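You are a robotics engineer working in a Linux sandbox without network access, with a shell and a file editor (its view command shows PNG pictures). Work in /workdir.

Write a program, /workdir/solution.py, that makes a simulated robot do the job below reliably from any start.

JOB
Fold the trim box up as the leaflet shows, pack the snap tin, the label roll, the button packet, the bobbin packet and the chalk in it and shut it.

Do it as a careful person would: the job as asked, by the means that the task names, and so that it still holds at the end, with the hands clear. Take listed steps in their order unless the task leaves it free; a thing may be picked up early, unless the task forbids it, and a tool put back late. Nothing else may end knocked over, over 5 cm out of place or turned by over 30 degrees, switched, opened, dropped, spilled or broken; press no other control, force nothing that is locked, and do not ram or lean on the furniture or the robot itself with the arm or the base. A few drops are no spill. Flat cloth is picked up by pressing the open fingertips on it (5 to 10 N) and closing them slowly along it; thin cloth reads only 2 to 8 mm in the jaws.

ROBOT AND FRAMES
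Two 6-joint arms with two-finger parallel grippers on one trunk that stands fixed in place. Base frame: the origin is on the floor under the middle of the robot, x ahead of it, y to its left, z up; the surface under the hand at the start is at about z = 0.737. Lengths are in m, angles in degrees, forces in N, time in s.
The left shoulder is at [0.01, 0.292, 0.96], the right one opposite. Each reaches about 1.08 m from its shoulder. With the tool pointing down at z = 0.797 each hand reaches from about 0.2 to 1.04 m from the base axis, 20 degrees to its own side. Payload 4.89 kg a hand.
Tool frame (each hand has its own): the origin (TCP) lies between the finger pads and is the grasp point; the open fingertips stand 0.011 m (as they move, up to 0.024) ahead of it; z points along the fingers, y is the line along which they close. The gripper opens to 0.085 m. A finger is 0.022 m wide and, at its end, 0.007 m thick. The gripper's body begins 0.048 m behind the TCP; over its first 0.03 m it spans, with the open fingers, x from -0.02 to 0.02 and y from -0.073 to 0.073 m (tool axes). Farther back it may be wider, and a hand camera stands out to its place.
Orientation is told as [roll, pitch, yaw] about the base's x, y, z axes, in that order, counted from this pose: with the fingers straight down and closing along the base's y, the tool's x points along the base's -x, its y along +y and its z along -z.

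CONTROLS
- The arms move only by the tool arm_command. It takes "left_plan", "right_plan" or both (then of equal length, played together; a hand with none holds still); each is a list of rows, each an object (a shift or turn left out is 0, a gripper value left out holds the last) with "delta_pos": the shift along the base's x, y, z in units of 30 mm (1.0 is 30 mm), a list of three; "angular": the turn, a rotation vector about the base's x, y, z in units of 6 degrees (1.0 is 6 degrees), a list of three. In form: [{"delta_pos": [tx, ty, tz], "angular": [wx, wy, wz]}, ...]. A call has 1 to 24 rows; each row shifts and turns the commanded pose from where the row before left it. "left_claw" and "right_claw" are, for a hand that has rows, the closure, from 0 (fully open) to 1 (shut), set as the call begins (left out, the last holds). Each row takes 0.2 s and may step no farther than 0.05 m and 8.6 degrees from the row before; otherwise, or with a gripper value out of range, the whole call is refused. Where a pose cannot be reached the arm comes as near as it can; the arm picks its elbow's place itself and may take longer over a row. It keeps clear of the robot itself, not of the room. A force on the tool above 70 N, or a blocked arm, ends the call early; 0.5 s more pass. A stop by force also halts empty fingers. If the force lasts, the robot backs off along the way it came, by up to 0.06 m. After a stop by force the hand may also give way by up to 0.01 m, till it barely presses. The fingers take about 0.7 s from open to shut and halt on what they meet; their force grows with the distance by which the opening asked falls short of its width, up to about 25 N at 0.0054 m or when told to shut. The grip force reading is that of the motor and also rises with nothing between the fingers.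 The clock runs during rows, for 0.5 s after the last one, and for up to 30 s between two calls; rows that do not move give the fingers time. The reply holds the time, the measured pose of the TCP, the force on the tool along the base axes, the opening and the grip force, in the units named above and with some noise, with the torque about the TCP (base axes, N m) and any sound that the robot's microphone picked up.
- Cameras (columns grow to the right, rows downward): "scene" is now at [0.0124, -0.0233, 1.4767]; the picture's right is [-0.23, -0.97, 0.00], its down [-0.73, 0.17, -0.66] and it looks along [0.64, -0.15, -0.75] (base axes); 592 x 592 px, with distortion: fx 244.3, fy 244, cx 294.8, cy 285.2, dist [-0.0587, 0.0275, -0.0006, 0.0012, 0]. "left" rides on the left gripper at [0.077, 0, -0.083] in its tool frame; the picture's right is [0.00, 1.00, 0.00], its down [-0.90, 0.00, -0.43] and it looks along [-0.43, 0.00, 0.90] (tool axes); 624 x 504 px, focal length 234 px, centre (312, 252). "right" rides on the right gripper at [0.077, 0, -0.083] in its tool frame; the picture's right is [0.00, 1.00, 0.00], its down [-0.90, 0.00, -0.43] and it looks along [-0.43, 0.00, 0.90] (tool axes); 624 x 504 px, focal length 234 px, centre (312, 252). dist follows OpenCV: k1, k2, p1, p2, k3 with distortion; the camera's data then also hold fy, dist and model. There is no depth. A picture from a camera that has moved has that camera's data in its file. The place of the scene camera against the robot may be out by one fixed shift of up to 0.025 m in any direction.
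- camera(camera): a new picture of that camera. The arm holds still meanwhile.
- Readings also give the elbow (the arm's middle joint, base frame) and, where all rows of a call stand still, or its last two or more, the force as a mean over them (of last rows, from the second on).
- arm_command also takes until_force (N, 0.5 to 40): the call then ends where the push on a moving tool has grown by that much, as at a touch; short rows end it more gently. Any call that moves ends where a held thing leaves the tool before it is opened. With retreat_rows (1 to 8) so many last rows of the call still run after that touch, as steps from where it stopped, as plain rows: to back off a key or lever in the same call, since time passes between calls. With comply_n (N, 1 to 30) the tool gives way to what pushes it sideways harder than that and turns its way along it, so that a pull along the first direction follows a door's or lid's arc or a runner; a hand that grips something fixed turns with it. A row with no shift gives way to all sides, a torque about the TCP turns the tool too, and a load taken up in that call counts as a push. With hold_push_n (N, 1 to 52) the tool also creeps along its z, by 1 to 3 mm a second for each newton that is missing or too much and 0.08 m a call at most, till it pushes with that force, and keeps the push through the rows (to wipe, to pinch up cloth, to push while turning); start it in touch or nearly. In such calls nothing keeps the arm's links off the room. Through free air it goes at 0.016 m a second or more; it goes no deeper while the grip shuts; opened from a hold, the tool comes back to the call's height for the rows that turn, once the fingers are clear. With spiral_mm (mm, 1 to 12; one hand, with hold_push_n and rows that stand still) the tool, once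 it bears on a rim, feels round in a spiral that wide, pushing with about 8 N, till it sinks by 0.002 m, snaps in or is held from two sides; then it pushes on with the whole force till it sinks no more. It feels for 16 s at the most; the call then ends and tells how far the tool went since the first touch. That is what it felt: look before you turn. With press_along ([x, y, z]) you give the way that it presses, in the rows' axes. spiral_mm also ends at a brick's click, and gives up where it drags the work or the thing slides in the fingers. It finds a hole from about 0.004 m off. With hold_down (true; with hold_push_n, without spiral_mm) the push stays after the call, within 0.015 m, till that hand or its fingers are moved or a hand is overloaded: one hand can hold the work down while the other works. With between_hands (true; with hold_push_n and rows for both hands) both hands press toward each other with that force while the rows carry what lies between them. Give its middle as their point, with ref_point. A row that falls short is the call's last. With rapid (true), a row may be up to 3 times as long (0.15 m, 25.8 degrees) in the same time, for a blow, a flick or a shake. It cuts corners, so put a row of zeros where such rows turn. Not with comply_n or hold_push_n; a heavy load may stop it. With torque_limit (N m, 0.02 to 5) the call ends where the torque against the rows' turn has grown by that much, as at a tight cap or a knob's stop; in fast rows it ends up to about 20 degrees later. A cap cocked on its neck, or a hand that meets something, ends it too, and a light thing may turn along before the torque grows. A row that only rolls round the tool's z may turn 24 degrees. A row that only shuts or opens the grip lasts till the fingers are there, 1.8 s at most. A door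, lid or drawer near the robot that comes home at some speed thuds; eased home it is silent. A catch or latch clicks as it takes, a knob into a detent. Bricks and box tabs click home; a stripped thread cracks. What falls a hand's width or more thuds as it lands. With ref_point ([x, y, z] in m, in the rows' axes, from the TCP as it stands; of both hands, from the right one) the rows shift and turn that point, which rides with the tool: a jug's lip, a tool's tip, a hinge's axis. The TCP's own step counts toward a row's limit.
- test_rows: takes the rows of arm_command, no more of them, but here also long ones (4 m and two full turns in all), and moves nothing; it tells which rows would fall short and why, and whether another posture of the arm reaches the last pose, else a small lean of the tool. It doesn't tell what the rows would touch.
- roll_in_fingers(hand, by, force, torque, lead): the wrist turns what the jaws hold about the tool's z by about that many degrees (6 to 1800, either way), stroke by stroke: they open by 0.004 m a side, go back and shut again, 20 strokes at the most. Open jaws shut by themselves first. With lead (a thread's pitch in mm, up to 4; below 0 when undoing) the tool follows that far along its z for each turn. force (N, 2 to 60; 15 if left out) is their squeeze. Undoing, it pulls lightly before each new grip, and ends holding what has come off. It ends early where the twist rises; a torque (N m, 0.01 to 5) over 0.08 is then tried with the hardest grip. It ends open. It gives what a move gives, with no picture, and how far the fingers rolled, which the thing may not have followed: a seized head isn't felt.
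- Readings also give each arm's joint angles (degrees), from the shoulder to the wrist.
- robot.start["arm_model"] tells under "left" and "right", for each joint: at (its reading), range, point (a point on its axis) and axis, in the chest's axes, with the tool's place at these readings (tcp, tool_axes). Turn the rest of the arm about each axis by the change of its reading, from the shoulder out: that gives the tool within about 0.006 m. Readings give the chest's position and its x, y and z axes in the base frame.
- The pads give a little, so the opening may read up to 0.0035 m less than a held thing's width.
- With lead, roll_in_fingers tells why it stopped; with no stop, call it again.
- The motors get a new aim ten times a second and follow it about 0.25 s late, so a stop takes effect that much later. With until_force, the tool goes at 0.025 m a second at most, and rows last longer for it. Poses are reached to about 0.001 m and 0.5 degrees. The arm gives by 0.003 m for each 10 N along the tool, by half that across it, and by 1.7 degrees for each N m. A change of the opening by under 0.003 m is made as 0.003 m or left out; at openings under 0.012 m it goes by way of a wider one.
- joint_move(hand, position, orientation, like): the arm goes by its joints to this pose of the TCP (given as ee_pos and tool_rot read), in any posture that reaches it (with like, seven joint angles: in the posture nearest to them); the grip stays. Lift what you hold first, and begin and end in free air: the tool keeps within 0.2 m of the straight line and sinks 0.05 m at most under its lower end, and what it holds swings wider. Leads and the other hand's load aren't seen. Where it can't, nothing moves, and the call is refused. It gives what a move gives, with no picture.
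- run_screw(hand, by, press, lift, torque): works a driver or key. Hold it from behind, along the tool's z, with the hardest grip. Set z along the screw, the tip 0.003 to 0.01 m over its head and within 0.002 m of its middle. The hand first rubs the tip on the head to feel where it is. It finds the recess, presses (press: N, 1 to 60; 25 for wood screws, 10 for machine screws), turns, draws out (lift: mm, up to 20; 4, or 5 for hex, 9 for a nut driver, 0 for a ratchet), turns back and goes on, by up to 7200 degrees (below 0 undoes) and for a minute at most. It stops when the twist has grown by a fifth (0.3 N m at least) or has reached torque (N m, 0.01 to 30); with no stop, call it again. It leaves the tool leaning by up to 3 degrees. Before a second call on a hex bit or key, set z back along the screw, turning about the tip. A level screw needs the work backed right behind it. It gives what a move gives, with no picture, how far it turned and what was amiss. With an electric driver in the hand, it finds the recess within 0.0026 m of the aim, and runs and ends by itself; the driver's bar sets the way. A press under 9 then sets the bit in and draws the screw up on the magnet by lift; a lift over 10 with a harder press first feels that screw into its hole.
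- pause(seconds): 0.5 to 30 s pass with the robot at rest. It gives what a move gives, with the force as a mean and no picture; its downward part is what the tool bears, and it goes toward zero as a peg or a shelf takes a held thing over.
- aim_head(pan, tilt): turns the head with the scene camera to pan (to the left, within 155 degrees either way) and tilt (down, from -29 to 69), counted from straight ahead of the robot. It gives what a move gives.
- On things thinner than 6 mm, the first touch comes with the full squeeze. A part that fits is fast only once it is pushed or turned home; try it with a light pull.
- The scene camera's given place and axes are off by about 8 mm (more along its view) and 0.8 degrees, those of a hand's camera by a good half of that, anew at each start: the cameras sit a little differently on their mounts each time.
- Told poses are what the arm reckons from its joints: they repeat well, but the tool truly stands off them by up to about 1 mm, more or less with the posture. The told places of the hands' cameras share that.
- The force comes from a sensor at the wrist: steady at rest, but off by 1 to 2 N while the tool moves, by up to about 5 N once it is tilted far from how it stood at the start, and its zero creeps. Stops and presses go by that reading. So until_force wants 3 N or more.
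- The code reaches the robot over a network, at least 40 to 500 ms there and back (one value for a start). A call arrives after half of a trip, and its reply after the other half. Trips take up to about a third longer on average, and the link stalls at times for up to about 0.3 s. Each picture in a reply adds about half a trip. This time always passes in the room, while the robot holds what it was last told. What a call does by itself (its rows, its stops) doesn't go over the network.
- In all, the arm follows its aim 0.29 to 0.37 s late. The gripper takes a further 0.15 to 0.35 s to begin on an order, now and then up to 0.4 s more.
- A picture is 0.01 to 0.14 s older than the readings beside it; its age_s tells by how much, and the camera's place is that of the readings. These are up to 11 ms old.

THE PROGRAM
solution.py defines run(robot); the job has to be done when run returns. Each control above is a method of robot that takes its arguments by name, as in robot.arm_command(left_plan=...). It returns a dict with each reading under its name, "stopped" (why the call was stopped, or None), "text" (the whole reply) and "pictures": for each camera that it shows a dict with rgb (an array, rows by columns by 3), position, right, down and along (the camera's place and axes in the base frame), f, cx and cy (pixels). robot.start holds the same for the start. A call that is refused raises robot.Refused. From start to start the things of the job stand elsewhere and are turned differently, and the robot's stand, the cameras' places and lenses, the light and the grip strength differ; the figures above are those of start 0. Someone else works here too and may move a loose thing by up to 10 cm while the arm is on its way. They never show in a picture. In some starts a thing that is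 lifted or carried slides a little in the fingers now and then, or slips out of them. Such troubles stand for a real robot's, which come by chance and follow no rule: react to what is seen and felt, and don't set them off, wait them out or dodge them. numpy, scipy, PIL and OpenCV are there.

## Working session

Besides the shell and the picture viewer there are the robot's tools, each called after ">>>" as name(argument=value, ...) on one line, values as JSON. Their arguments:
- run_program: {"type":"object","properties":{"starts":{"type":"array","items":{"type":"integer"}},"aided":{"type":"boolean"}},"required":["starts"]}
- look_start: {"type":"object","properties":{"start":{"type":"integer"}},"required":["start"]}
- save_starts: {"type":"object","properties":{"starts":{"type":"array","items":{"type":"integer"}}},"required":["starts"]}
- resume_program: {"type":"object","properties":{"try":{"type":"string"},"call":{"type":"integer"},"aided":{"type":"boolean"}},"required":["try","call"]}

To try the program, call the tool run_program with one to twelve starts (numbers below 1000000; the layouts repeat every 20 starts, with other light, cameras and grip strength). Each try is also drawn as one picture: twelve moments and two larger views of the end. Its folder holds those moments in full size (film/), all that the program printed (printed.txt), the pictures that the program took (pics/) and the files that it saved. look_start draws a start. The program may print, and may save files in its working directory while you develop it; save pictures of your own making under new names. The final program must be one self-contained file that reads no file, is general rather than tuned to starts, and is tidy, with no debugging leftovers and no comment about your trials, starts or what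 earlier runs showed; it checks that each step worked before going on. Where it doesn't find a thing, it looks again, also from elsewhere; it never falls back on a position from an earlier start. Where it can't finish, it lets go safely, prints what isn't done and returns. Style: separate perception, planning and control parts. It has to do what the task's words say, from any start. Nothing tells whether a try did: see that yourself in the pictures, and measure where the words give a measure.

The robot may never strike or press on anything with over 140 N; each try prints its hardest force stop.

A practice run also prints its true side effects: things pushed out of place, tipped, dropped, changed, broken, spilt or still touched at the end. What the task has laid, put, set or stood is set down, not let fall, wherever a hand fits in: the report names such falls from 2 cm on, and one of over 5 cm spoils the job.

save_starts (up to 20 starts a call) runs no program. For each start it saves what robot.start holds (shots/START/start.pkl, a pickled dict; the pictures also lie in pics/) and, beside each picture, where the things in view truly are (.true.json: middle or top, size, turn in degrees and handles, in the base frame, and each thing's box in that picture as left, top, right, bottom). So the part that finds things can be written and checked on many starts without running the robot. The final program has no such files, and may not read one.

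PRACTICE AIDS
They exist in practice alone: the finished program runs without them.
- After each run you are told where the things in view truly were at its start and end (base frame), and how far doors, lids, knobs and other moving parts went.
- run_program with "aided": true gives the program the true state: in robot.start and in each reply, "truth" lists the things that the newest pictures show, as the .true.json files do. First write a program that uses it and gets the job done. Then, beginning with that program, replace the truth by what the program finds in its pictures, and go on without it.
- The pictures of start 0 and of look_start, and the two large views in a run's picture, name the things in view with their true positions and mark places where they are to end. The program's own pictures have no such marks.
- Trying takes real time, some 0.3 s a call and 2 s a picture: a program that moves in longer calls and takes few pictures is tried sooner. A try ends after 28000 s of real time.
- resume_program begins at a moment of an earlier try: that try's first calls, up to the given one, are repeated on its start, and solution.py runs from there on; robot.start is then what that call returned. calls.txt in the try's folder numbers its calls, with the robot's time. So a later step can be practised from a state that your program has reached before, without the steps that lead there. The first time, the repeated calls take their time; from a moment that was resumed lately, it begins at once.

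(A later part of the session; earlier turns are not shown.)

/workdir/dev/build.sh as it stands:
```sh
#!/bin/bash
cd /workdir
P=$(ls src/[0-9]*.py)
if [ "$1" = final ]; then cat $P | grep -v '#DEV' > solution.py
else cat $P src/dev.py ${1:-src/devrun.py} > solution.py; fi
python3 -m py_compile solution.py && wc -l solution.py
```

```bash
cd /workdir && cat src/6_job.py
```

```text
# ======================================================================================== the job

BASE = Frame((0, 0, 0))
POSE_DOUBT = {"x": 10, "y": 10, "yaw": 3}
HAND_MOUNT_DOUBT = (6, 6, 6, 0.6, 0.6, 0.6)
SCENE_MOUNT_DOUBT = (18, 18, 18, 0.9, 0.9, 0.9)
SIDES = {-1: "near", 1: "far"}


class Workplace:
    """What the robot knows of the table, the box and the things, and the ways of looking again."""

    def __init__(self, rig):
        self.rig = rig
        self.mounts = {name: np.zeros(6) for name in ("scene", "left", "right")}
        self.box = Box.flat(700, 0, 740, 0)
        self.things, self.table = {}, None

    @property
    def hands(self):
        """The hand at the box's front and the hand at its lid."""
        return self.rig.hands[::-self.box.frame.side]

    def view(self, camera):
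        return View(self.rig.robot.camera(camera=camera)["pictures"][camera], self.mounts[camera])

    def believe(self, box):
        self.box, self.rig.frame = box, box.frame
        log_box(box)  #DEV

    def inside(self, thing):
        return rectangle_gap(self.box.frame.from_base(thing.place), 0, (76, 68)) < 0 and self.box["inner"] > 45

    def obstacles(self, without=None):
        surfaces = [thing.surface() for kind, thing in self.things.items() if kind != without]
        return np.vstack([self.table.clutter, box_points(self.box), *surfaces])

    def park(self, *hands):
        """Take hands up and out of the scene camera's view of the table."""
        self.rig.frame = BASE
        ways = {}
        for hand in hands:
            spot = vec(420, 450 * np.sign(hand.arm.points[0, 1]), self.box["z"] + 330)
            if norm(hand.aim - spot) > 30:
                clear = box_points(self.box)[:, 2].max(initial=self.box["z"] + 50) + 40
                ways[hand] = [vec(*hand.aim[:2], max(hand.aim[2], clear)), (spot, tool())]
        if ways:
            self.rig.move(ways)
            self.rig.settle(*ways)

    def hover(self, *poses):
        """Bring both hands to (x, y, z, spin) over the box and take their pictures."""
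        self.rig.frame = self.box.frame
        self.rig.move({hand: unwound([(vec(*hand.aim[:2], max(hand.aim[2], pose[2] - 50)), hand.axes),
                                      (vec(*pose[:3]), tool(pose[3]))])
                       for hand, pose in zip(self.hands, poses)}, dict.fromkeys(self.hands, 0))
        self.rig.settle(*self.hands)
        return [self.view(hand.name) for hand in self.hands]

    def survey(self):
        """Find the blank, feel the table's height, calibrate the cameras and find the things."""
        self.rig.take(self.rig.robot.aim_head(pan=0, tilt=48))
        self.park(*self.hands)
        for _ in range(3):
            self.mounts["scene"][:] = 0
            before = search_box(self.view("scene"), self.box, range(-180, 180, 5))
            self.believe(before)
            calibrated = self.calibrate_hands()
            self.park(*self.hands)
            scene = self.view("scene")
            after = search_box(scene, before, [0])
            if calibrated and norm(after.frame.origin - before.frame.origin) < 12:
                break
        else:
            raise Unfinished("the flat box was not found")
        scene.mount[:3] = scene.told_axes @ (self.box.frame.origin - after.frame.origin)
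        fit_box([scene], self.box, {}, [(scene.mount, SCENE_MOUNT_DOUBT)], reaches=(5, 3, 3))
        self.find_things(KINDS, scene)
        self.table = Table(scene, self.box, self.things.values())

    def calibrate_hands(self):
        """Fit the hand cameras' mounts to views of the flat blank from several sides."""
        mounts = [(self.mounts[hand.name], HAND_MOUNT_DOUBT) for hand in self.hands]
        loose = {"x": 30, "y": 30, "yaw": 5}
        views = self.hover((-60, -120, 200, FROM_FRONT), (-60, 140, 170, FROM_FRONT))
        fit = fit_box(views, search_box(views[0], self.box, range(-30, 31, 3)), loose, reaches=(25, 12, 8))
        if fit.matched < 30:
            return False
        self.believe(fit.box)
        views += self.hover((-100, -60, 170, 0), (-100, 230, 170, 0))
        views += self.hover((-30, 20, 130, FROM_LID), (-40, 270, 200, FROM_LID))
        views += self.hover((0, -110, 80, FROM_FRONT), (0, 260, 80, FROM_LID))
        touches = []
        for hand in self.hands:
            start = hand.aim
            hand.go(vec(*start[:2], 28))
            if not hand.go(vec(*start[:2], -22), step=4, until_force=4):
                touches.append(hand.tip[2] - CARD + 0.4)
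            hand.go(start)
        if len(touches) < 2 or np.ptp(touches) > 2.5:
            return False
        fit = fit_box(views, Box(self.box, z=self.box["z"] + np.mean(touches)), loose, mounts, (25, 12, 5, 3))
        log('calibrated', touches, fit.matched, fit.clash)  #DEV
        self.believe(fit.box)
        return fit.matched > 500

    def find_things(self, kinds, scene=None):
        """Find things on the table, in the scene picture and else with the hands' cameras."""
        if scene is None:
            self.park(*self.hands)
            scene = self.view("scene")
        missing = self.note_things(scene, kinds)
        for hand in self.hands:
            for x, y in ((600, 420), (820, 420), (620, 100)):
                if missing:
                    self.rig.frame = BASE
                    hand.go((vec(x, y * np.sign(hand.arm.points[0, 1]), self.box["z"] + 310), tool()))
                    self.rig.settle(hand)
                    missing = self.note_things(self.view(hand.name), missing)
            self.park(hand)
        if missing:
            raise Unfinished(f"the {missing[0].name} was not found")

    def note_things(self, view, kinds, tracking=False):
        """Note where the view shows these things; returns those that it does not show."""
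        found = {kind: find_thing(view, kind, self.box["z"], self.things[kind].place if tracking else None)
                 for kind in kinds}
        self.things.update({kind: thing for kind, thing in found.items() if thing})
        log_things(found, tracking)  #DEV
        return [kind for kind in kinds if not found[kind]]

    def inspect(self, changed=(), **expected):
        """Look at the whole box with both hands: where it lies and how the changed creases stand."""
        self.rig.frame = self.box.frame
        self.box.update(expected)
        for hand in self.hands:
            hand.rise(80)
        raised = self.box["back"] > 15 or "back" in changed
        poses = (0, -75, 130, FROM_FRONT), (0, 290, 270, FROM_LID) if raised else (0, 215, 130, FROM_LID)
        for _ in range(3):
            views = self.hover(*poses)
            fit = self.refit(views, changed)
            if fit.matched > 40 and fit.clash < 0.25:
                self.believe(fit.box)
                return views
            self.park(*self.hands)
            scene = self.view("scene")
            rough = search_box(scene, self.box, range(-45, 46, 3))
            self.believe(fit_box([scene], rough, POSE_DOUBT, reaches=(4, 3)).box)
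        raise Unfinished("the box was lost from view")

    def refit(self, views, changed=()):
        doubts = dict(POSE_DOUBT, **{name: 4 for name in CREASES if abs(self.box[name]) > 5})
        box = fit_box(views, self.box, doubts, reaches=(14, 6)).box if changed else self.box
        for name in changed:
            box[name] = search_angle(views, box, name, range(0, 111, 10))
        fit = fit_box(views, box, dict(doubts, **dict.fromkeys(changed, 10)))
        log('  fit', fit.matched, '%.2f' % fit.clash)  #DEV
        return fit

    def glance(self, hand, *way):
        """Correct the box's place from one hand's picture; False if that does not show it there."""
        if way:
            hand.go(*way)
        self.rig.settle(hand)
        view = self.view(hand.name)
        fit = self.refit([view])
        if fit.matched < 20 or fit.clash > 0.3:
            raise Interrupted("the box is not where it was")
        self.believe(fit.box)
        return view


class Carrier:
    """Moves things: out of the way of the folding, and into the box."""

    def __init__(self, place):
        self.place, self.rig = place, place.rig

    def travel(self, hand, goal, load=None, opening=None):
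        place, self.rig.frame = self.place, BASE
        way = choose_route((hand.aim, hand.axes), goal, place.obstacles(load), place.box.frame, place.table, load)
        if load: log('  route', *[place.box.frame.from_base(tip).round() for tip, _ in way])  #DEV
        hand.go(*way, opening=opening, step=25 if load else 40)

    def look_at(self, kind, grasp):
        """Hover over a thing and see it from close by. Returns the grasp corrected to it."""
        place, hand, before = self.place, grasp.hand, self.place.things[kind]
        place.park(*[other for other in self.rig.hands if other is not hand])
        self.travel(hand, grasp.hover(), opening=min(grasp.width + 20, OPEN))
        if norm(hand.aim - grasp.hover()[0]) > 5:
            hand.go(grasp.hover())
        self.rig.settle(hand)
        if place.note_things(place.view(hand.name), [kind], tracking=True):
            raise Interrupted(f"the {kind.name} is not where it was")
        thing = place.things[kind]
        shift, spin = thing.place - before.place, wrap(thing.yaw - before.yaw, 180)
        grasp = grasp._replace(tip=grasp.tip + shift, axes=turn(spin * Z) @ grasp.axes)
        return grasp if norm(shift) < 15 and abs(spin) < 20 and grasp.slack() > 0 else None

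    def carry(self, kind, grasp, target):
        """Pick a thing up with one grasp and set it down with the other."""
        hand, along = grasp.hand, grasp.axes[:, 2]
        hand.go((grasp.tip - 60 * along, grasp.axes), grasp.tip - 28 * along, step=25)
        if not hand.go(grasp.tip, step=5, until_force=10) and norm(hand.tip - grasp.tip) > 5:
            raise Interrupted(f"the fingers met something beside the {kind.name}")
        hand.grip(grasp.width - 7)
        say('gripped w%.1f' % hand.width, hand, only='')  #DEV
        if abs(hand.width - grasp.width + 1) > 4:
            raise Interrupted(f"the {kind.name} is not in the fingers")
        self.travel(hand, (target.tip, target.axes), load=kind)
        if hand.width < grasp.width - 5.5:
            raise Interrupted(f"the {kind.name} slipped out of the fingers")
        if hand.aim[2] > target.tip[2] + 70:
            hand.go(target.tip + 60 * Z, step=25)
        hand.go(target.tip - 2 * Z, step=5, until_force=5)
        log('  set down', hand.tip - target.tip, hand.push, hand.width)  #DEV
        hand.grip(grasp.width + 6)
        self.place.things[kind] = Thing(kind, vec(*target.tip[:2], self.place.box["z"]),
                                        self.place.things[kind].yaw + spin_of(target.axes) - spin_of(grasp.axes))
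        hand.go(target.tip - 20 * target.axes[:, 2], target.hover(), step=30)
        self.rig.settle(hand)
        view = self.place.view(hand.name)
        if self.place.note_things(view, [kind], tracking=True):
            raise Interrupted(f"the {kind.name} is not where it was set down")
        return view

    def attempt(self, kind, grasp, choose_target):
        """One try at moving a thing. After a mishap the hand lets go and the thing is found again."""
        try:
            seen = self.look_at(kind, grasp)
            target = seen and choose_target(seen)
            return target and self.carry(kind, seen, target)
        except Interrupted as mishap:
            print(f"{kind.name}: {mishap}")
            log('MISHAP', mishap)  #DEV
            grasp.hand.grip(min(grasp.width + 12, OPEN))
            grasp.hand.rise(self.place.box["z"] + 130)
            self.rig.settle(grasp.hand)
            if self.place.note_things(self.place.view(grasp.hand.name), [kind]):
                self.place.find_things([kind])
            return None

    def any_grasp(self, kind):
        grasps = grasps_of(self.place.things[kind], self.rig.hands, (0, 12, -12, 24, -24, 36, -36))
        return choose_grasp(grasps, self.place.obstacles(kind))

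    def set_aside(self, kind, goal):
        place, (grasp, _) = self.place, self.any_grasp(kind)
        if grasp is None:
            raise Unfinished(f"the {kind.name} is out of reach")
        log('set aside', kind.name, grasp.hand.name, grasp.axes[:, 2], self.any_grasp(kind)[1])  #DEV
        others = [thing for thing in place.things.values() if thing.kind != kind]
        self.attempt(kind, grasp, lambda seen: choose_spot(seen, others, place.box, goal, place.table))

    def clear_way(self, goal, margin=0):
        """Move away whatever lies in the box's way or too near it. True if anything had to move."""
        for count in range(12):
            near = [kind for kind, thing in self.place.things.items()
                    if free_of_work(thing.place, self.place.box, goal) < margin and not self.place.inside(thing)]
            if not near:
                return count > 0
            self.set_aside(max(near, key=lambda kind: self.any_grasp(kind)[1]), goal)
        raise Unfinished("the things could not be cleared from around the box")

    def pack(self, kind):
        place = self.place
        for _ in range(7):
            if place.inside(place.things[kind]):
                return
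            grasps = [grasp for grasp in grasps_of(place.things[kind], self.rig.hands, [0])
                      if grasp.width == kind.width]
            grasp, room = choose_grasp(grasps, place.obstacles(kind))
            if room < 3:
                self.set_aside(kind, place.box)
                continue
            log('pack', kind.name, grasp.hand.name, room)  #DEV
            packed = list(filter(place.inside, place.things.values()))
            view = self.attempt(kind, grasp, lambda seen: choose_slot(kind, seen, place.box, packed))
            fit = view and place.refit([view])
            if fit and fit.matched > 20 and fit.clash < 0.3:
                place.believe(fit.box)
            elif fit:
                place.inspect()
        raise Unfinished(f"the {kind.name} could not be packed")


class Job:
    """The steps of the leaflet, each one checked and, where needed, tried again."""

    def __init__(self, robot):
        self.rig = Rig(robot)
        self.place = Workplace(self.rig)
        self.carrier = Carrier(self.place)

    def steps(self):
        return [("find the box and the things", self.survey),
                ("fold up the sides", self.fold_sides),
                ("fold in the front ears", self.fold_front_ears),
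                ("roll the front wall over and lock it", self.roll_front),
                ("fold in the back ears", self.fold_back_ears),
                ("fold up the lid's wings", self.fold_wings),
                ("fold up the lid's flap", self.fold_flap),
                ("raise the back wall", self.raise_back),
                ("pack the things", self.pack),
                ("shut the lid", self.shut)]

    def perform(self, name, step):
        for _ in range(4):
            log('=====', name, 't=%.0f' % DEV['t'])  #DEV
            try:
                if step():
                    return
            except Interrupted as mishap:
                print(f"{name}: {mishap}")
                log('MISHAP', mishap)  #DEV
                self.place.inspect()
        raise Unfinished("the step did not work in several tries")

    def let_go(self):
        self.rig.frame = self.place.box.frame
        for hand in self.rig.hands:
            hand.rise(150)

    def survey(self):
        self.place.survey()
        self.settle_box(always=True)
        return True

    def settle_box(self, always=False):
        """See that the box lies where both hands can work all round it, with nothing near."""
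        place = self.place
        arms = [hand.arm for hand in place.hands]
        if always or not workable(place.box, arms, place.table):
            goal = choose_work_pose(place.box, place.things.values(), arms, place.table)
            log('goal', goal['x'], goal['y'], goal['yaw'], work_room(goal, arms, place.table))  #DEV
            for _ in range(8):
                if self.carrier.clear_way(goal) or always:
                    place.inspect()
                always = False
                if not self.drag(goal):
                    break
        if self.carrier.clear_way(place.box, margin=-10):
            place.inspect()

    def drag(self, goal):
        """Slide the box toward the goal under both hands' fingertips. False if it is there."""
        place, force = self.place, 20
        ends = vec(0, -165 if place.box["top"] < 10 else -45, CARD), vec(0, 275, CARD)
        spin = (goal["yaw"] - place.box["yaw"]) * goal.frame.side
        shifts = [place.box.frame.from_base(goal.frame.to_base(end)) - end for end in ends]
        log('drag', *shifts)  #DEV
        if max(map(norm, shifts)) < 9:
            return False
        self.rig.move({hand: [end + 90 * Z, end + 25 * Z] for hand, end in zip(place.hands, ends)})
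        self.rig.move({hand: [end, end + hand.give(-force * Z)] for hand, end in zip(place.hands, ends)}, step=7)
        self.rig.move({hand: [(hand.aim + 1.05 * shift + hand.give(0.4 * force * shift / max(norm(shift), 5)),
                               turn(spin * Z) @ hand.axes)] for hand, shift in zip(place.hands, shifts)}, step=6)
        place.inspect()
        return True

    def fold_pair(self, part, hand, spin, hold, fold, least):
        """Fold up the near and the far panel of a pair, till both stand at `least` or more."""
        place = self.place
        self.settle_box()
        hold()
        names = [name for name in (f"near {part}", f"far {part}") if place.box[name] < least]
        try:
            for name in names:
                fold(name)
        finally:
            place.inspect(names)
        return min(place.box[name] for name in names) >= least

    def fold_sides(self):
        place, (front, rear) = self.place, self.place.hands

        def fold(name):
            place.glance(front, (vec(0, -90, 100), tool(FROM_FRONT)))
            crease = Crease.of(name, -30, WALL)
            if place.box[name] < 60:
                prise_up(front, crease, FROM_FRONT, 33)
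                fold_over(front, crease, 156, moment=420, dwell=10)
            else:
                press_crease(front, crease, FROM_FRONT, 157)
            place.box.update({name: 89, name.replace("side", "front ear"): -22, name.replace("side", "back ear"): -22})

        return self.fold_pair("side", front, FROM_FRONT,
                              lambda: hold_down(rear, vec(0, 45, CARD), tool(FROM_LID, -30), 45), fold, 86)

    def fold_ears(self, end, hand, top):
        names = {side: f"{SIDES[side]} {'back' if end > 0 else 'front'} ear" for side in SIDES}
        for side, name in names.items():
            if self.place.box[name] < 62:
                sweep_ear(hand, side, end, top)
                self.place.box[name] = 78
        view = self.place.inspect()[end > 0]
        for name in names.values():
            angle, clearness = ear_angle(view, self.place.box, name)
            log('  ear', name, angle, clearness)  #DEV
        return True

    def fold_front_ears(self):
        front, rear = self.place.hands
        self.settle_box()
        hold_down(rear, vec(0, 45, CARD), tool(FROM_LID, -30), 45)
        self.place.glance(front)
        return self.fold_ears(-1, front, 150)

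    def roll_front(self):
        place, (front, rear) = self.place, self.place.hands
        self.settle_box()
        hold_down(rear, vec(0, 45, CARD), tool(FROM_LID, -30), 45)
        place.glance(front)
        if place.box["inner"] < 45:
            prise_up(front, Crease.of("top", 0, WALL_TOP + INNER_WALL), 0, 42, grip=13)
            roll_wall(front)
        push_wall_home(front, rear)
        place.box.update(front=88, top=85, inner=95, **{f"{side} front ear": 90 for side in SIDES.values()})
        place.glance(front, vec(0, -60, 110))
        press_on(front, vec(0, -79, RIM), (15, 30))
        place.inspect(["front"], top=90, inner=90)
        return self.rig.clicks >= 2 and place.box["front"] > 80

    def fold_back_ears(self):
        front, rear = self.place.hands
        self.settle_box()
        hold_down(front, vec(0, -35, CARD), tool(FROM_FRONT, 15), 25)
        self.place.glance(rear)
        return self.fold_ears(1, rear, 155)

    def hold_lid(self):
        front, rear = self.place.hands
        rear.go(vec(0, 290, 110))
        hold_down(front, vec(0, 170, CARD), tool(FROM_FRONT, 30), 45)

    def fold_wings(self):
        place, rear = self.place, self.place.hands[1]

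        def fold(name):
            place.glance(rear, (vec(0, 285, 100), tool(FROM_LID)))
            crease = Crease.of(name, 245, WING)
            if place.box[name] < 45:
                prise_up(rear, crease, FROM_LID, 36)
                fold_over(rear, crease, 120)
            press_crease(rear, crease, FROM_LID, 157)
            place.box[name] = 93

        return self.fold_pair("wing", rear, FROM_LID, self.hold_lid, fold, 88)

    def fold_flap(self):
        place, rear = self.place, self.place.hands[1]
        self.settle_box()
        self.hold_lid()
        place.glance(rear)
        crease = Crease.of("flap", 0, FLAP)
        prise_up(rear, crease, 0, 36)
        fold_over(rear, crease, 115, lean=16.5)
        place.inspect(["flap"], flap=56)
        return place.box["flap"] > 42

    def raise_back(self):
        place, (front, rear) = self.place, self.place.hands
        hold_down(front, vec(0, 0, CARD), tool(FROM_FRONT, 30), 30)
        place.glance(rear)
        if place.box["back"] < 18:
            lift_lid(rear, place.box)
            place.inspect(["back"], back=28)
            if place.box["back"] < 18:
                return False
            hold_down(front, vec(0, 0, CARD), tool(FROM_FRONT, 30), 30)
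        reach_under_lid(rear, place.box["back"] + place.box["lid"])
        swing = [behind_lid(rear, back, lid, 125, lean)
                 for back, lid, lean in ((32, 0, 50), (50, 3, 45), (70, 6, 40), (90, 9, 35))]
        rear.go(*swing, step=15)
        say('raised', rear, only='')  #DEV
        self.rig.wait(3)
        rear.go(*swing[::-1], vec(0, 320, swing[0][0][2]), (vec(0, 330, 230), tool(FROM_LID, -20)), step=25)
        place.inspect(["back"], back=45)
        return place.box["back"] > 30

    def pack(self):
        for kind in KINDS:
            self.carrier.pack(kind)
        self.place.park(*self.place.hands)
        self.place.inspect()
        front = self.place.hands[0]
        view = self.place.glance(front, vec(0, 20, 130))
        missing = self.place.note_things(view, KINDS, tracking=True)
        if missing:
            self.place.find_things(missing)
        return all(map(self.place.inside, self.place.things.values()))

    def shut(self):
        place, (front, rear) = self.place, self.place.hands
        hold_down(front, vec(0, -75.5, RIM), tool(FROM_FRONT, 40), 20)
        shut_lid(front, rear, place.box["back"] + place.box["lid"])
        place.inspect(["lid"], back=88, lid=93, flap=85, **{f"{side} back ear": 90 for side in SIDES.values()})
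        return place.box["back"] + place.box["lid"] > 176


def run(robot):
    robot = Spy(robot)  #DEV
    job = Job(robot)
    steps = job.steps()
    steps = dev_steps(job, steps)  #DEV
    try:
        while steps:
            job.perform(*steps[0])
            steps.pop(0)
            dev_save(job, steps)  #DEV
        print("The box is folded, packed and shut.")
    except (Unfinished, Interrupted, robot.Refused) as reason:
        print(f"Stopped: {reason}. Not done: {'; '.join(name for name, _ in steps)}.")
        log('GAVE UP', reason)  #DEV
    job.let_go()
    dev_end(job)  #DEV
```

```bash
cd /workdir && cat dev/off.py dev/last.sh dev/mont.py
```

```text
import os,glob,json,pickle,sys
_c=os.getcwd(); os.chdir('/tmp')
for f in sorted(glob.glob('/workdir/src/[0-9]*.py'))+['/workdir/src/dev.py']: exec(compile(open(f).read(),f,'exec'))
os.chdir(_c)
def log(*a): print(*a)
def loadpic(path):
    p=json.load(open(path.replace('.png','.json'))); p['rgb']=cv2.imread(path)[:,:,::-1].copy(); p['cam']=path.split('_')[-1][:-4]; p['path']=path
    return p
def rundata(d):
    fs=sorted(glob.glob(d+'/pics/*.png'),key=lambda f:int(os.path.basename(f).split('_')[0])); fs=[f for f in fs if not os.path.basename(f).startswith('000')]
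    ts=sorted(glob.glob(d+'/truth_*.pkl'),key=lambda f:int(f.split('_')[-1][:-4])); out=[]
    for i,f in enumerate(fs):
        p=loadpic(f)
        if len(ts)==len(fs): p['truth']=pickle.load(open(ts[i],'rb')); p['call']=int(ts[i].split('_')[-1][:-4])
        out.append(p)
    return out
def sheet(ims,c,name='m'):
    h=max(i.shape[0] for i in ims); w=max(i.shape[1] for i in ims); W=np.zeros((h*((len(ims)+c-1)//c),w*c,3),'u1')
    for k,i in enumerate(ims): W[k//c*h:k//c*h+i.shape[0],k%c*w:k%c*w+i.shape[1]]=i if i.ndim==3 else i[...,None]
    cv2.imwrite('/workdir/pics/%s.png'%name,W[:,:,::-1])
#!/bin/bash
d=$(ls -d /workdir/runs/* | tail -1); echo $d; cat $d/log.txt | cut -c1-${1:-220}; ls $d/pics | grep png | tr '\n' ' '
import sys,glob,os
from PIL import Image,ImageDraw
d=sorted(glob.glob('/workdir/runs/*'))[-1]
a=sys.argv[1:]
if a and a[0].startswith('r'): d=glob.glob('/workdir/runs/%03d*'%int(a[0][1:]))[0]; a=a[1:]
fs=sorted(glob.glob(d+'/pics/*.png'),key=lambda f:int(os.path.basename(f).split('_')[0]))
fs=[f for f in fs if not os.path.basename(f).startswith('000')]
if len(a)==1 and a[0].startswith('-'): fs=fs[int(a[0]):]
elif a: fs=[f for f in fs if str(int(os.path.basename(f).split('_')[0])) in a]
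c=min(3,len(fs)) if len(fs)!=4 else 2; w,h=520,420
W=Image.new('RGB',(w*c,h*((len(fs)+c-1)//c)))
for i,f in enumerate(fs):
    im=Image.open(f)
    if 'scene' in f: im=im.crop((190,215,420,400))
    im=im.resize((w,h),Image.LANCZOS); ImageDraw.Draw(im).text((3,3),os.path.basename(f),fill=(255,255,0)); W.paste(im,(i%c*w,i//c*h))
W.save('/workdir/pics/m.png')
```

```bash
cd /workdir && dev/build.sh && ls pics | head -50 && ls start0 start0/pics
```

```text
1826 solution.py
blank.png
grip.png
leaf.png
m.png
rect.png
sheet0.png
sheet1.png
top.png
start0:
pics

start0/pics:
000_left.json
000_left.png
000_right.json
000_right.png
000_scene.json
000_scene.png
```

>>> run_program(starts=[19,0,7], aided=true)

```text
start 19: the program ran to its end; ended at 859 s after 493 calls; force stops 0; side effects: none; picture: runs/043_start19/film.png
truly, at the start (base frame, m): trim box middle [0.625, -0.13, 0.751], turned -2.0 degrees; snap tin middle [0.608, -0.37, 0.759], turned 141.0 degrees; trim box inside top [0.625, -0.128, 0.753], turned -2.0 degrees; label roll middle [0.634, 0.273, 0.76], turned 129.0 degrees; button packet middle [0.475, -0.363, 0.76], turned -119.0 degrees; bobbin packet middle [0.776, -0.394, 0.76], turned 1.0 degrees; chalk middle [0.928, 0.217, 0.758], turned -156.0 degrees; trim box left lid wing middle [0.527, 0.093, 0.751], turned to 0.0 degrees (shut 90.0, open 0.0); trim box lid middle [0.632, 0.086, 0.751], turned to 0.0 degrees (shut 90.0, open 0.0); trim box lid flap middle [0.635, 0.187, 0.751], turned to 0.0 degrees (shut 90.0, open 0.0); trim box left back ear middle [0.513, -0.016, 0.751], turned to 0.0 degrees (shut 90.0, open 0.0); trim box back wall middle [0.629, -0.019, 0.751], turned to -0.0 degrees (shut 90.0, open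 0.0); trim box right lid wing middle [0.738, 0.086, 0.751], turned to 0.0 degrees (shut 90.0, open 0.0); trim box left front ear middle [0.506, -0.239, 0.751], turned to -0.0 degrees (shut 90.0, open 0.0); trim box inner wall middle [0.62, -0.295, 0.751], turned to 0.0 degrees (shut 90.0, open 0.0); trim box wall top middle [0.621, -0.268, 0.751], turned to -0.0 degrees (shut 90.0, open 0.0)
truly, at the end (base frame, m): trim box inside top [0.604, -0.024, 0.753], turned -5.0 degrees
truly, parts that move: trim box left lid wing turns from 90 (shut) to 0 (open) degrees: 0 at the start, 0 to 155.1 on the way, 92.5 at the end; trim box lid turns from 90 (shut) to 0 (open) degrees: 0 at the start, -0.1 to 93.2 on the way, 93.2 at the end; trim box lid flap turns from 90 (shut) to 0 (open) degrees: 0 at the start, 0 to 116.1 on the way, 86.8 at the end; trim box left back ear turns from 90 (shut) to 0 (open) degrees: 0 at the start, -46.9 to 155.3 on the way, 89.5 at the end; trim box back wall turns from 90 (shut) to 0 (open) degrees: -0 at the start, -0.1 to 90.6 on the way, 89.1 at the end; trim box right lid wing turns from 90 (shut) to 0 (open) degrees: 0 at the start, 0 to 155.5 on the way, 92.7 at the end; trim box left front ear turns from 90 (shut) to 0 (open) degrees: -0 at the start, -47 to 148.2 on the way, 89.6 at the end; trim box inner wall turns from 90 (shut) to 0 (open) degrees: 0 at the start, 0 to 109 on the way, 89.5 at the end
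label roll: the label roll is not where it was set down
button packet: the button packet is not in the fingers
The box is folded, packed and shut.

start 0: the program ran to its end; ended at 957 s after 548 calls; force stops 0; side effects: none; picture: runs/043_start0/film.png
truly, at the start (base frame, m): trim box middle [0.723, -0.139, 0.738], turned -12.0 degrees; snap tin middle [0.541, -0.258, 0.746], turned 96.0 degrees; trim box inside top [0.723, -0.137, 0.74], turned -12.0 degrees; label roll middle [0.608, 0.227, 0.747], turned 0.0 degrees; button packet middle [0.54, -0.416, 0.747], turned 133.0 degrees; bobbin packet middle [0.622, -0.542, 0.747], turned 12.0 degrees; chalk middle [0.88, 0.251, 0.745], turned 30.0 degrees; trim box inner wall middle [0.688, -0.3, 0.738], turned to 0.0 degrees (shut 90.0, open 0.0); trim box wall top middle [0.694, -0.274, 0.738], turned to -0.0 degrees (shut 90.0, open 0.0); trim box left lid wing middle [0.666, 0.098, 0.738], turned to 0.0 degrees (shut 90.0, open 0.0); trim box left front ear middle [0.586, -0.225, 0.738], turned to -0.0 degrees (shut 90.0, open 0.0); trim box left back ear middle [0.633, -0.007, 0.738], turned to 0.0 degrees (shut 90.0, open 0.0); trim box front wall middle [0.7, -0.247, 0.738], turned to -0.0 degrees (shut 90.0, open 0.0); trim box left side middle [0.61, -0.115, 0.738], turned to 0.0 degrees (shut 90.0, open 0.0); trim box right front ear middle [0.812, -0.273, 0.738], turned to -0.0 degrees (shut 90.0, open 0.0); trim box lid middle [0.768, 0.072, 0.738], turned to 0.0 degrees (shut 90.0, open 0.0)
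truly, at the end (base frame, m): trim box middle [0.65, -0.099, 0.738], turned -1.0 degrees; snap tin middle [0.644, -0.051, 0.749], turned 169.0 degrees; trim box inside top [0.65, -0.097, 0.74], turned -1.0 degrees; label roll middle [0.595, -0.074, 0.75], turned 7.0 degrees; button packet middle [0.613, -0.139, 0.75], turned 89.0 degrees; bobbin packet middle [0.694, -0.094, 0.75], turned -1.0 degrees; chalk middle [0.681, -0.039, 0.779], turned 90.0 degrees; trim box lid flap middle [0.653, 0.147, 0.893], turned to 54.8 degrees (shut 90.0, open 0.0)
truly, parts that move: trim box inner wall turns from 90 (shut) to 0 (open) degrees: 0 at the start, 0 to 108.9 on the way, 87.6 at the end; trim box wall top turns from 90 (shut) to 0 (open) degrees: -0 at the start, -0.1 to 98.3 on the way, 91.5 at the end; trim box left lid wing turns from 90 (shut) to 0 (open) degrees: 0 at the start, 0 to 154.8 on the way, 92.3 at the end; trim box left front ear turns from 90 (shut) to 0 (open) degrees: -0 at the start, -46.8 to 149.4 on the way, 89.6 at the end; trim box left back ear turns from 90 (shut) to 0 (open) degrees: 0 at the start, -46.8 to 154.8 on the way, 84.8 at the end; trim box front wall turns from 90 (shut) to 0 (open) degrees: -0 at the start, -0 to 90.4 on the way, 89.4 at the end; trim box left side turns from 90 (shut) to 0 (open) degrees: 0 at the start, 0 to 151.2 on the way, 89.3 at the end; trim box right front ear turns from 90 (shut) to 0 (open) degrees: -0 at the start, -58.6 to 150.2 on the way, 89.6 at the end
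fold up the sides: the box is not where it was
chalk: the chalk is not where it was set down
chalk: the chalk is not where it was
chalk: the chalk is not where it was
chalk: the chalk is not where it was
chalk: the chalk is not where it was
Stopped: the step did not work in several tries. Not done: pack the things; shut the lid.

start 7: the program ran to its end; ended at 362 s after 206 calls; force stops 1, the hardest at 70 N; side effects: none; picture: runs/043_start7/film.png
truly, at the start (base frame, m): trim box middle [0.639, 0.173, 0.737], turned -155.0 degrees; snap tin middle [0.958, -0.143, 0.745], turned -52.0 degrees; trim box inside top [0.64, 0.171, 0.738], turned -155.0 degrees; label roll middle [0.519, 0.434, 0.745], turned -126.0 degrees; button packet middle [0.873, -0.2, 0.745], turned 67.0 degrees; bobbin packet middle [0.735, -0.333, 0.746], turned -171.0 degrees; chalk middle [0.658, 0.47, 0.744], turned 10.0 degrees; trim box right lid wing middle [0.634, -0.071, 0.737], turned to 0.0 degrees (shut 90.0, open 0.0); trim box inner wall middle [0.57, 0.323, 0.737], turned to 0.0 degrees (shut 90.0, open 0.0); trim box wall top middle [0.582, 0.298, 0.737], turned to -0.0 degrees (shut 90.0, open 0.0); trim box front wall middle [0.593, 0.273, 0.737], turned to -0.0 degrees (shut 90.0, open 0.0); trim box right front ear middle [0.487, 0.227, 0.737], turned to -0.0 degrees (shut 90.0, open 0.0); trim box lid flap middle [0.771, -0.116, 0.737], turned to 0.0 degrees (shut 90.0, open 0.0); trim box right back ear middle [0.58, 0.024, 0.737], turned to 0.0 degrees (shut 90.0, open 0.0); trim box lid middle [0.729, -0.024, 0.737], turned to 0.0 degrees (shut 90.0, open 0.0); trim box left front ear middle [0.697, 0.323, 0.737], turned to -0.0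 degrees (shut 90.0, open 0.0)
truly, at the end (base frame, m): trim box middle [0.656, 0.104, 0.737], turned -174.0 degrees; snap tin middle [0.958, -0.143, 0.745], turned -52.0 degrees; trim box inside top [0.656, 0.103, 0.738], turned -174.0 degrees; label roll middle [0.519, 0.434, 0.745], turned -126.0 degrees; button packet middle [0.895, -0.266, 0.745], turned 68.0 degrees; bobbin packet middle [0.735, -0.333, 0.746], turned -171.0 degrees; chalk middle [0.658, 0.47, 0.744], turned 10.0 degrees; trim box wall top middle [0.643, 0.22, 0.777], turned to 55.8 degrees (shut 90.0, open 0.0); trim box inner wall middle [0.645, 0.2, 0.794], turned to 37.0 degrees (shut 90.0, open 0.0)
truly, parts that move: trim box right lid wing turns from 90 (shut) to 0 (open) degrees: 0 at the start, 0 to 0.1 on the way, 0.1 at the end; trim box inner wall turns from 90 (shut) to 0 (open) degrees: 0 at the start, 0 to 69 on the way, 37 at the end; trim box wall top turns from 90 (shut) to 0 (open) degrees: -0 at the start, -0.1 to 97.3 on the way, 55.8 at the end; trim box front wall turns from 90 (shut) to 0 (open) degrees: -0 at the start, -0 to 88.7 on the way, 50.6 at the end; trim box right front ear turns from 90 (shut) to 0 (open) degrees: -0 at the start, -46 to 149.4 on the way, 86.8 at the end; trim box lid flap turns from 90 (shut) to 0 (open) degrees: 0 at the start, 0 to 0.1 on the way, 0 at the end; trim box right back ear turns from 90 (shut) to 0 (open) degrees: 0 at the start, -46 to 0.1 on the way, -22.5 at the end; trim box lid turns from 90 (shut) to 0 (open) degrees: 0 at the start, -0.1 to 0 on the way, -0 at the end
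roll the front wall over and lock it: stopped in row 2 (right hand): the force on the tool passed its limit at 70 N (the readings are from after the stop); the commanded pose is now the measured one
Stopped: the box was lost from view. Not done: roll the front wall over and lock it; fold in the back ears; fold up the lid's wings; fold up the lid's flap; raise the back wall; pack the things; shut the lid.
```

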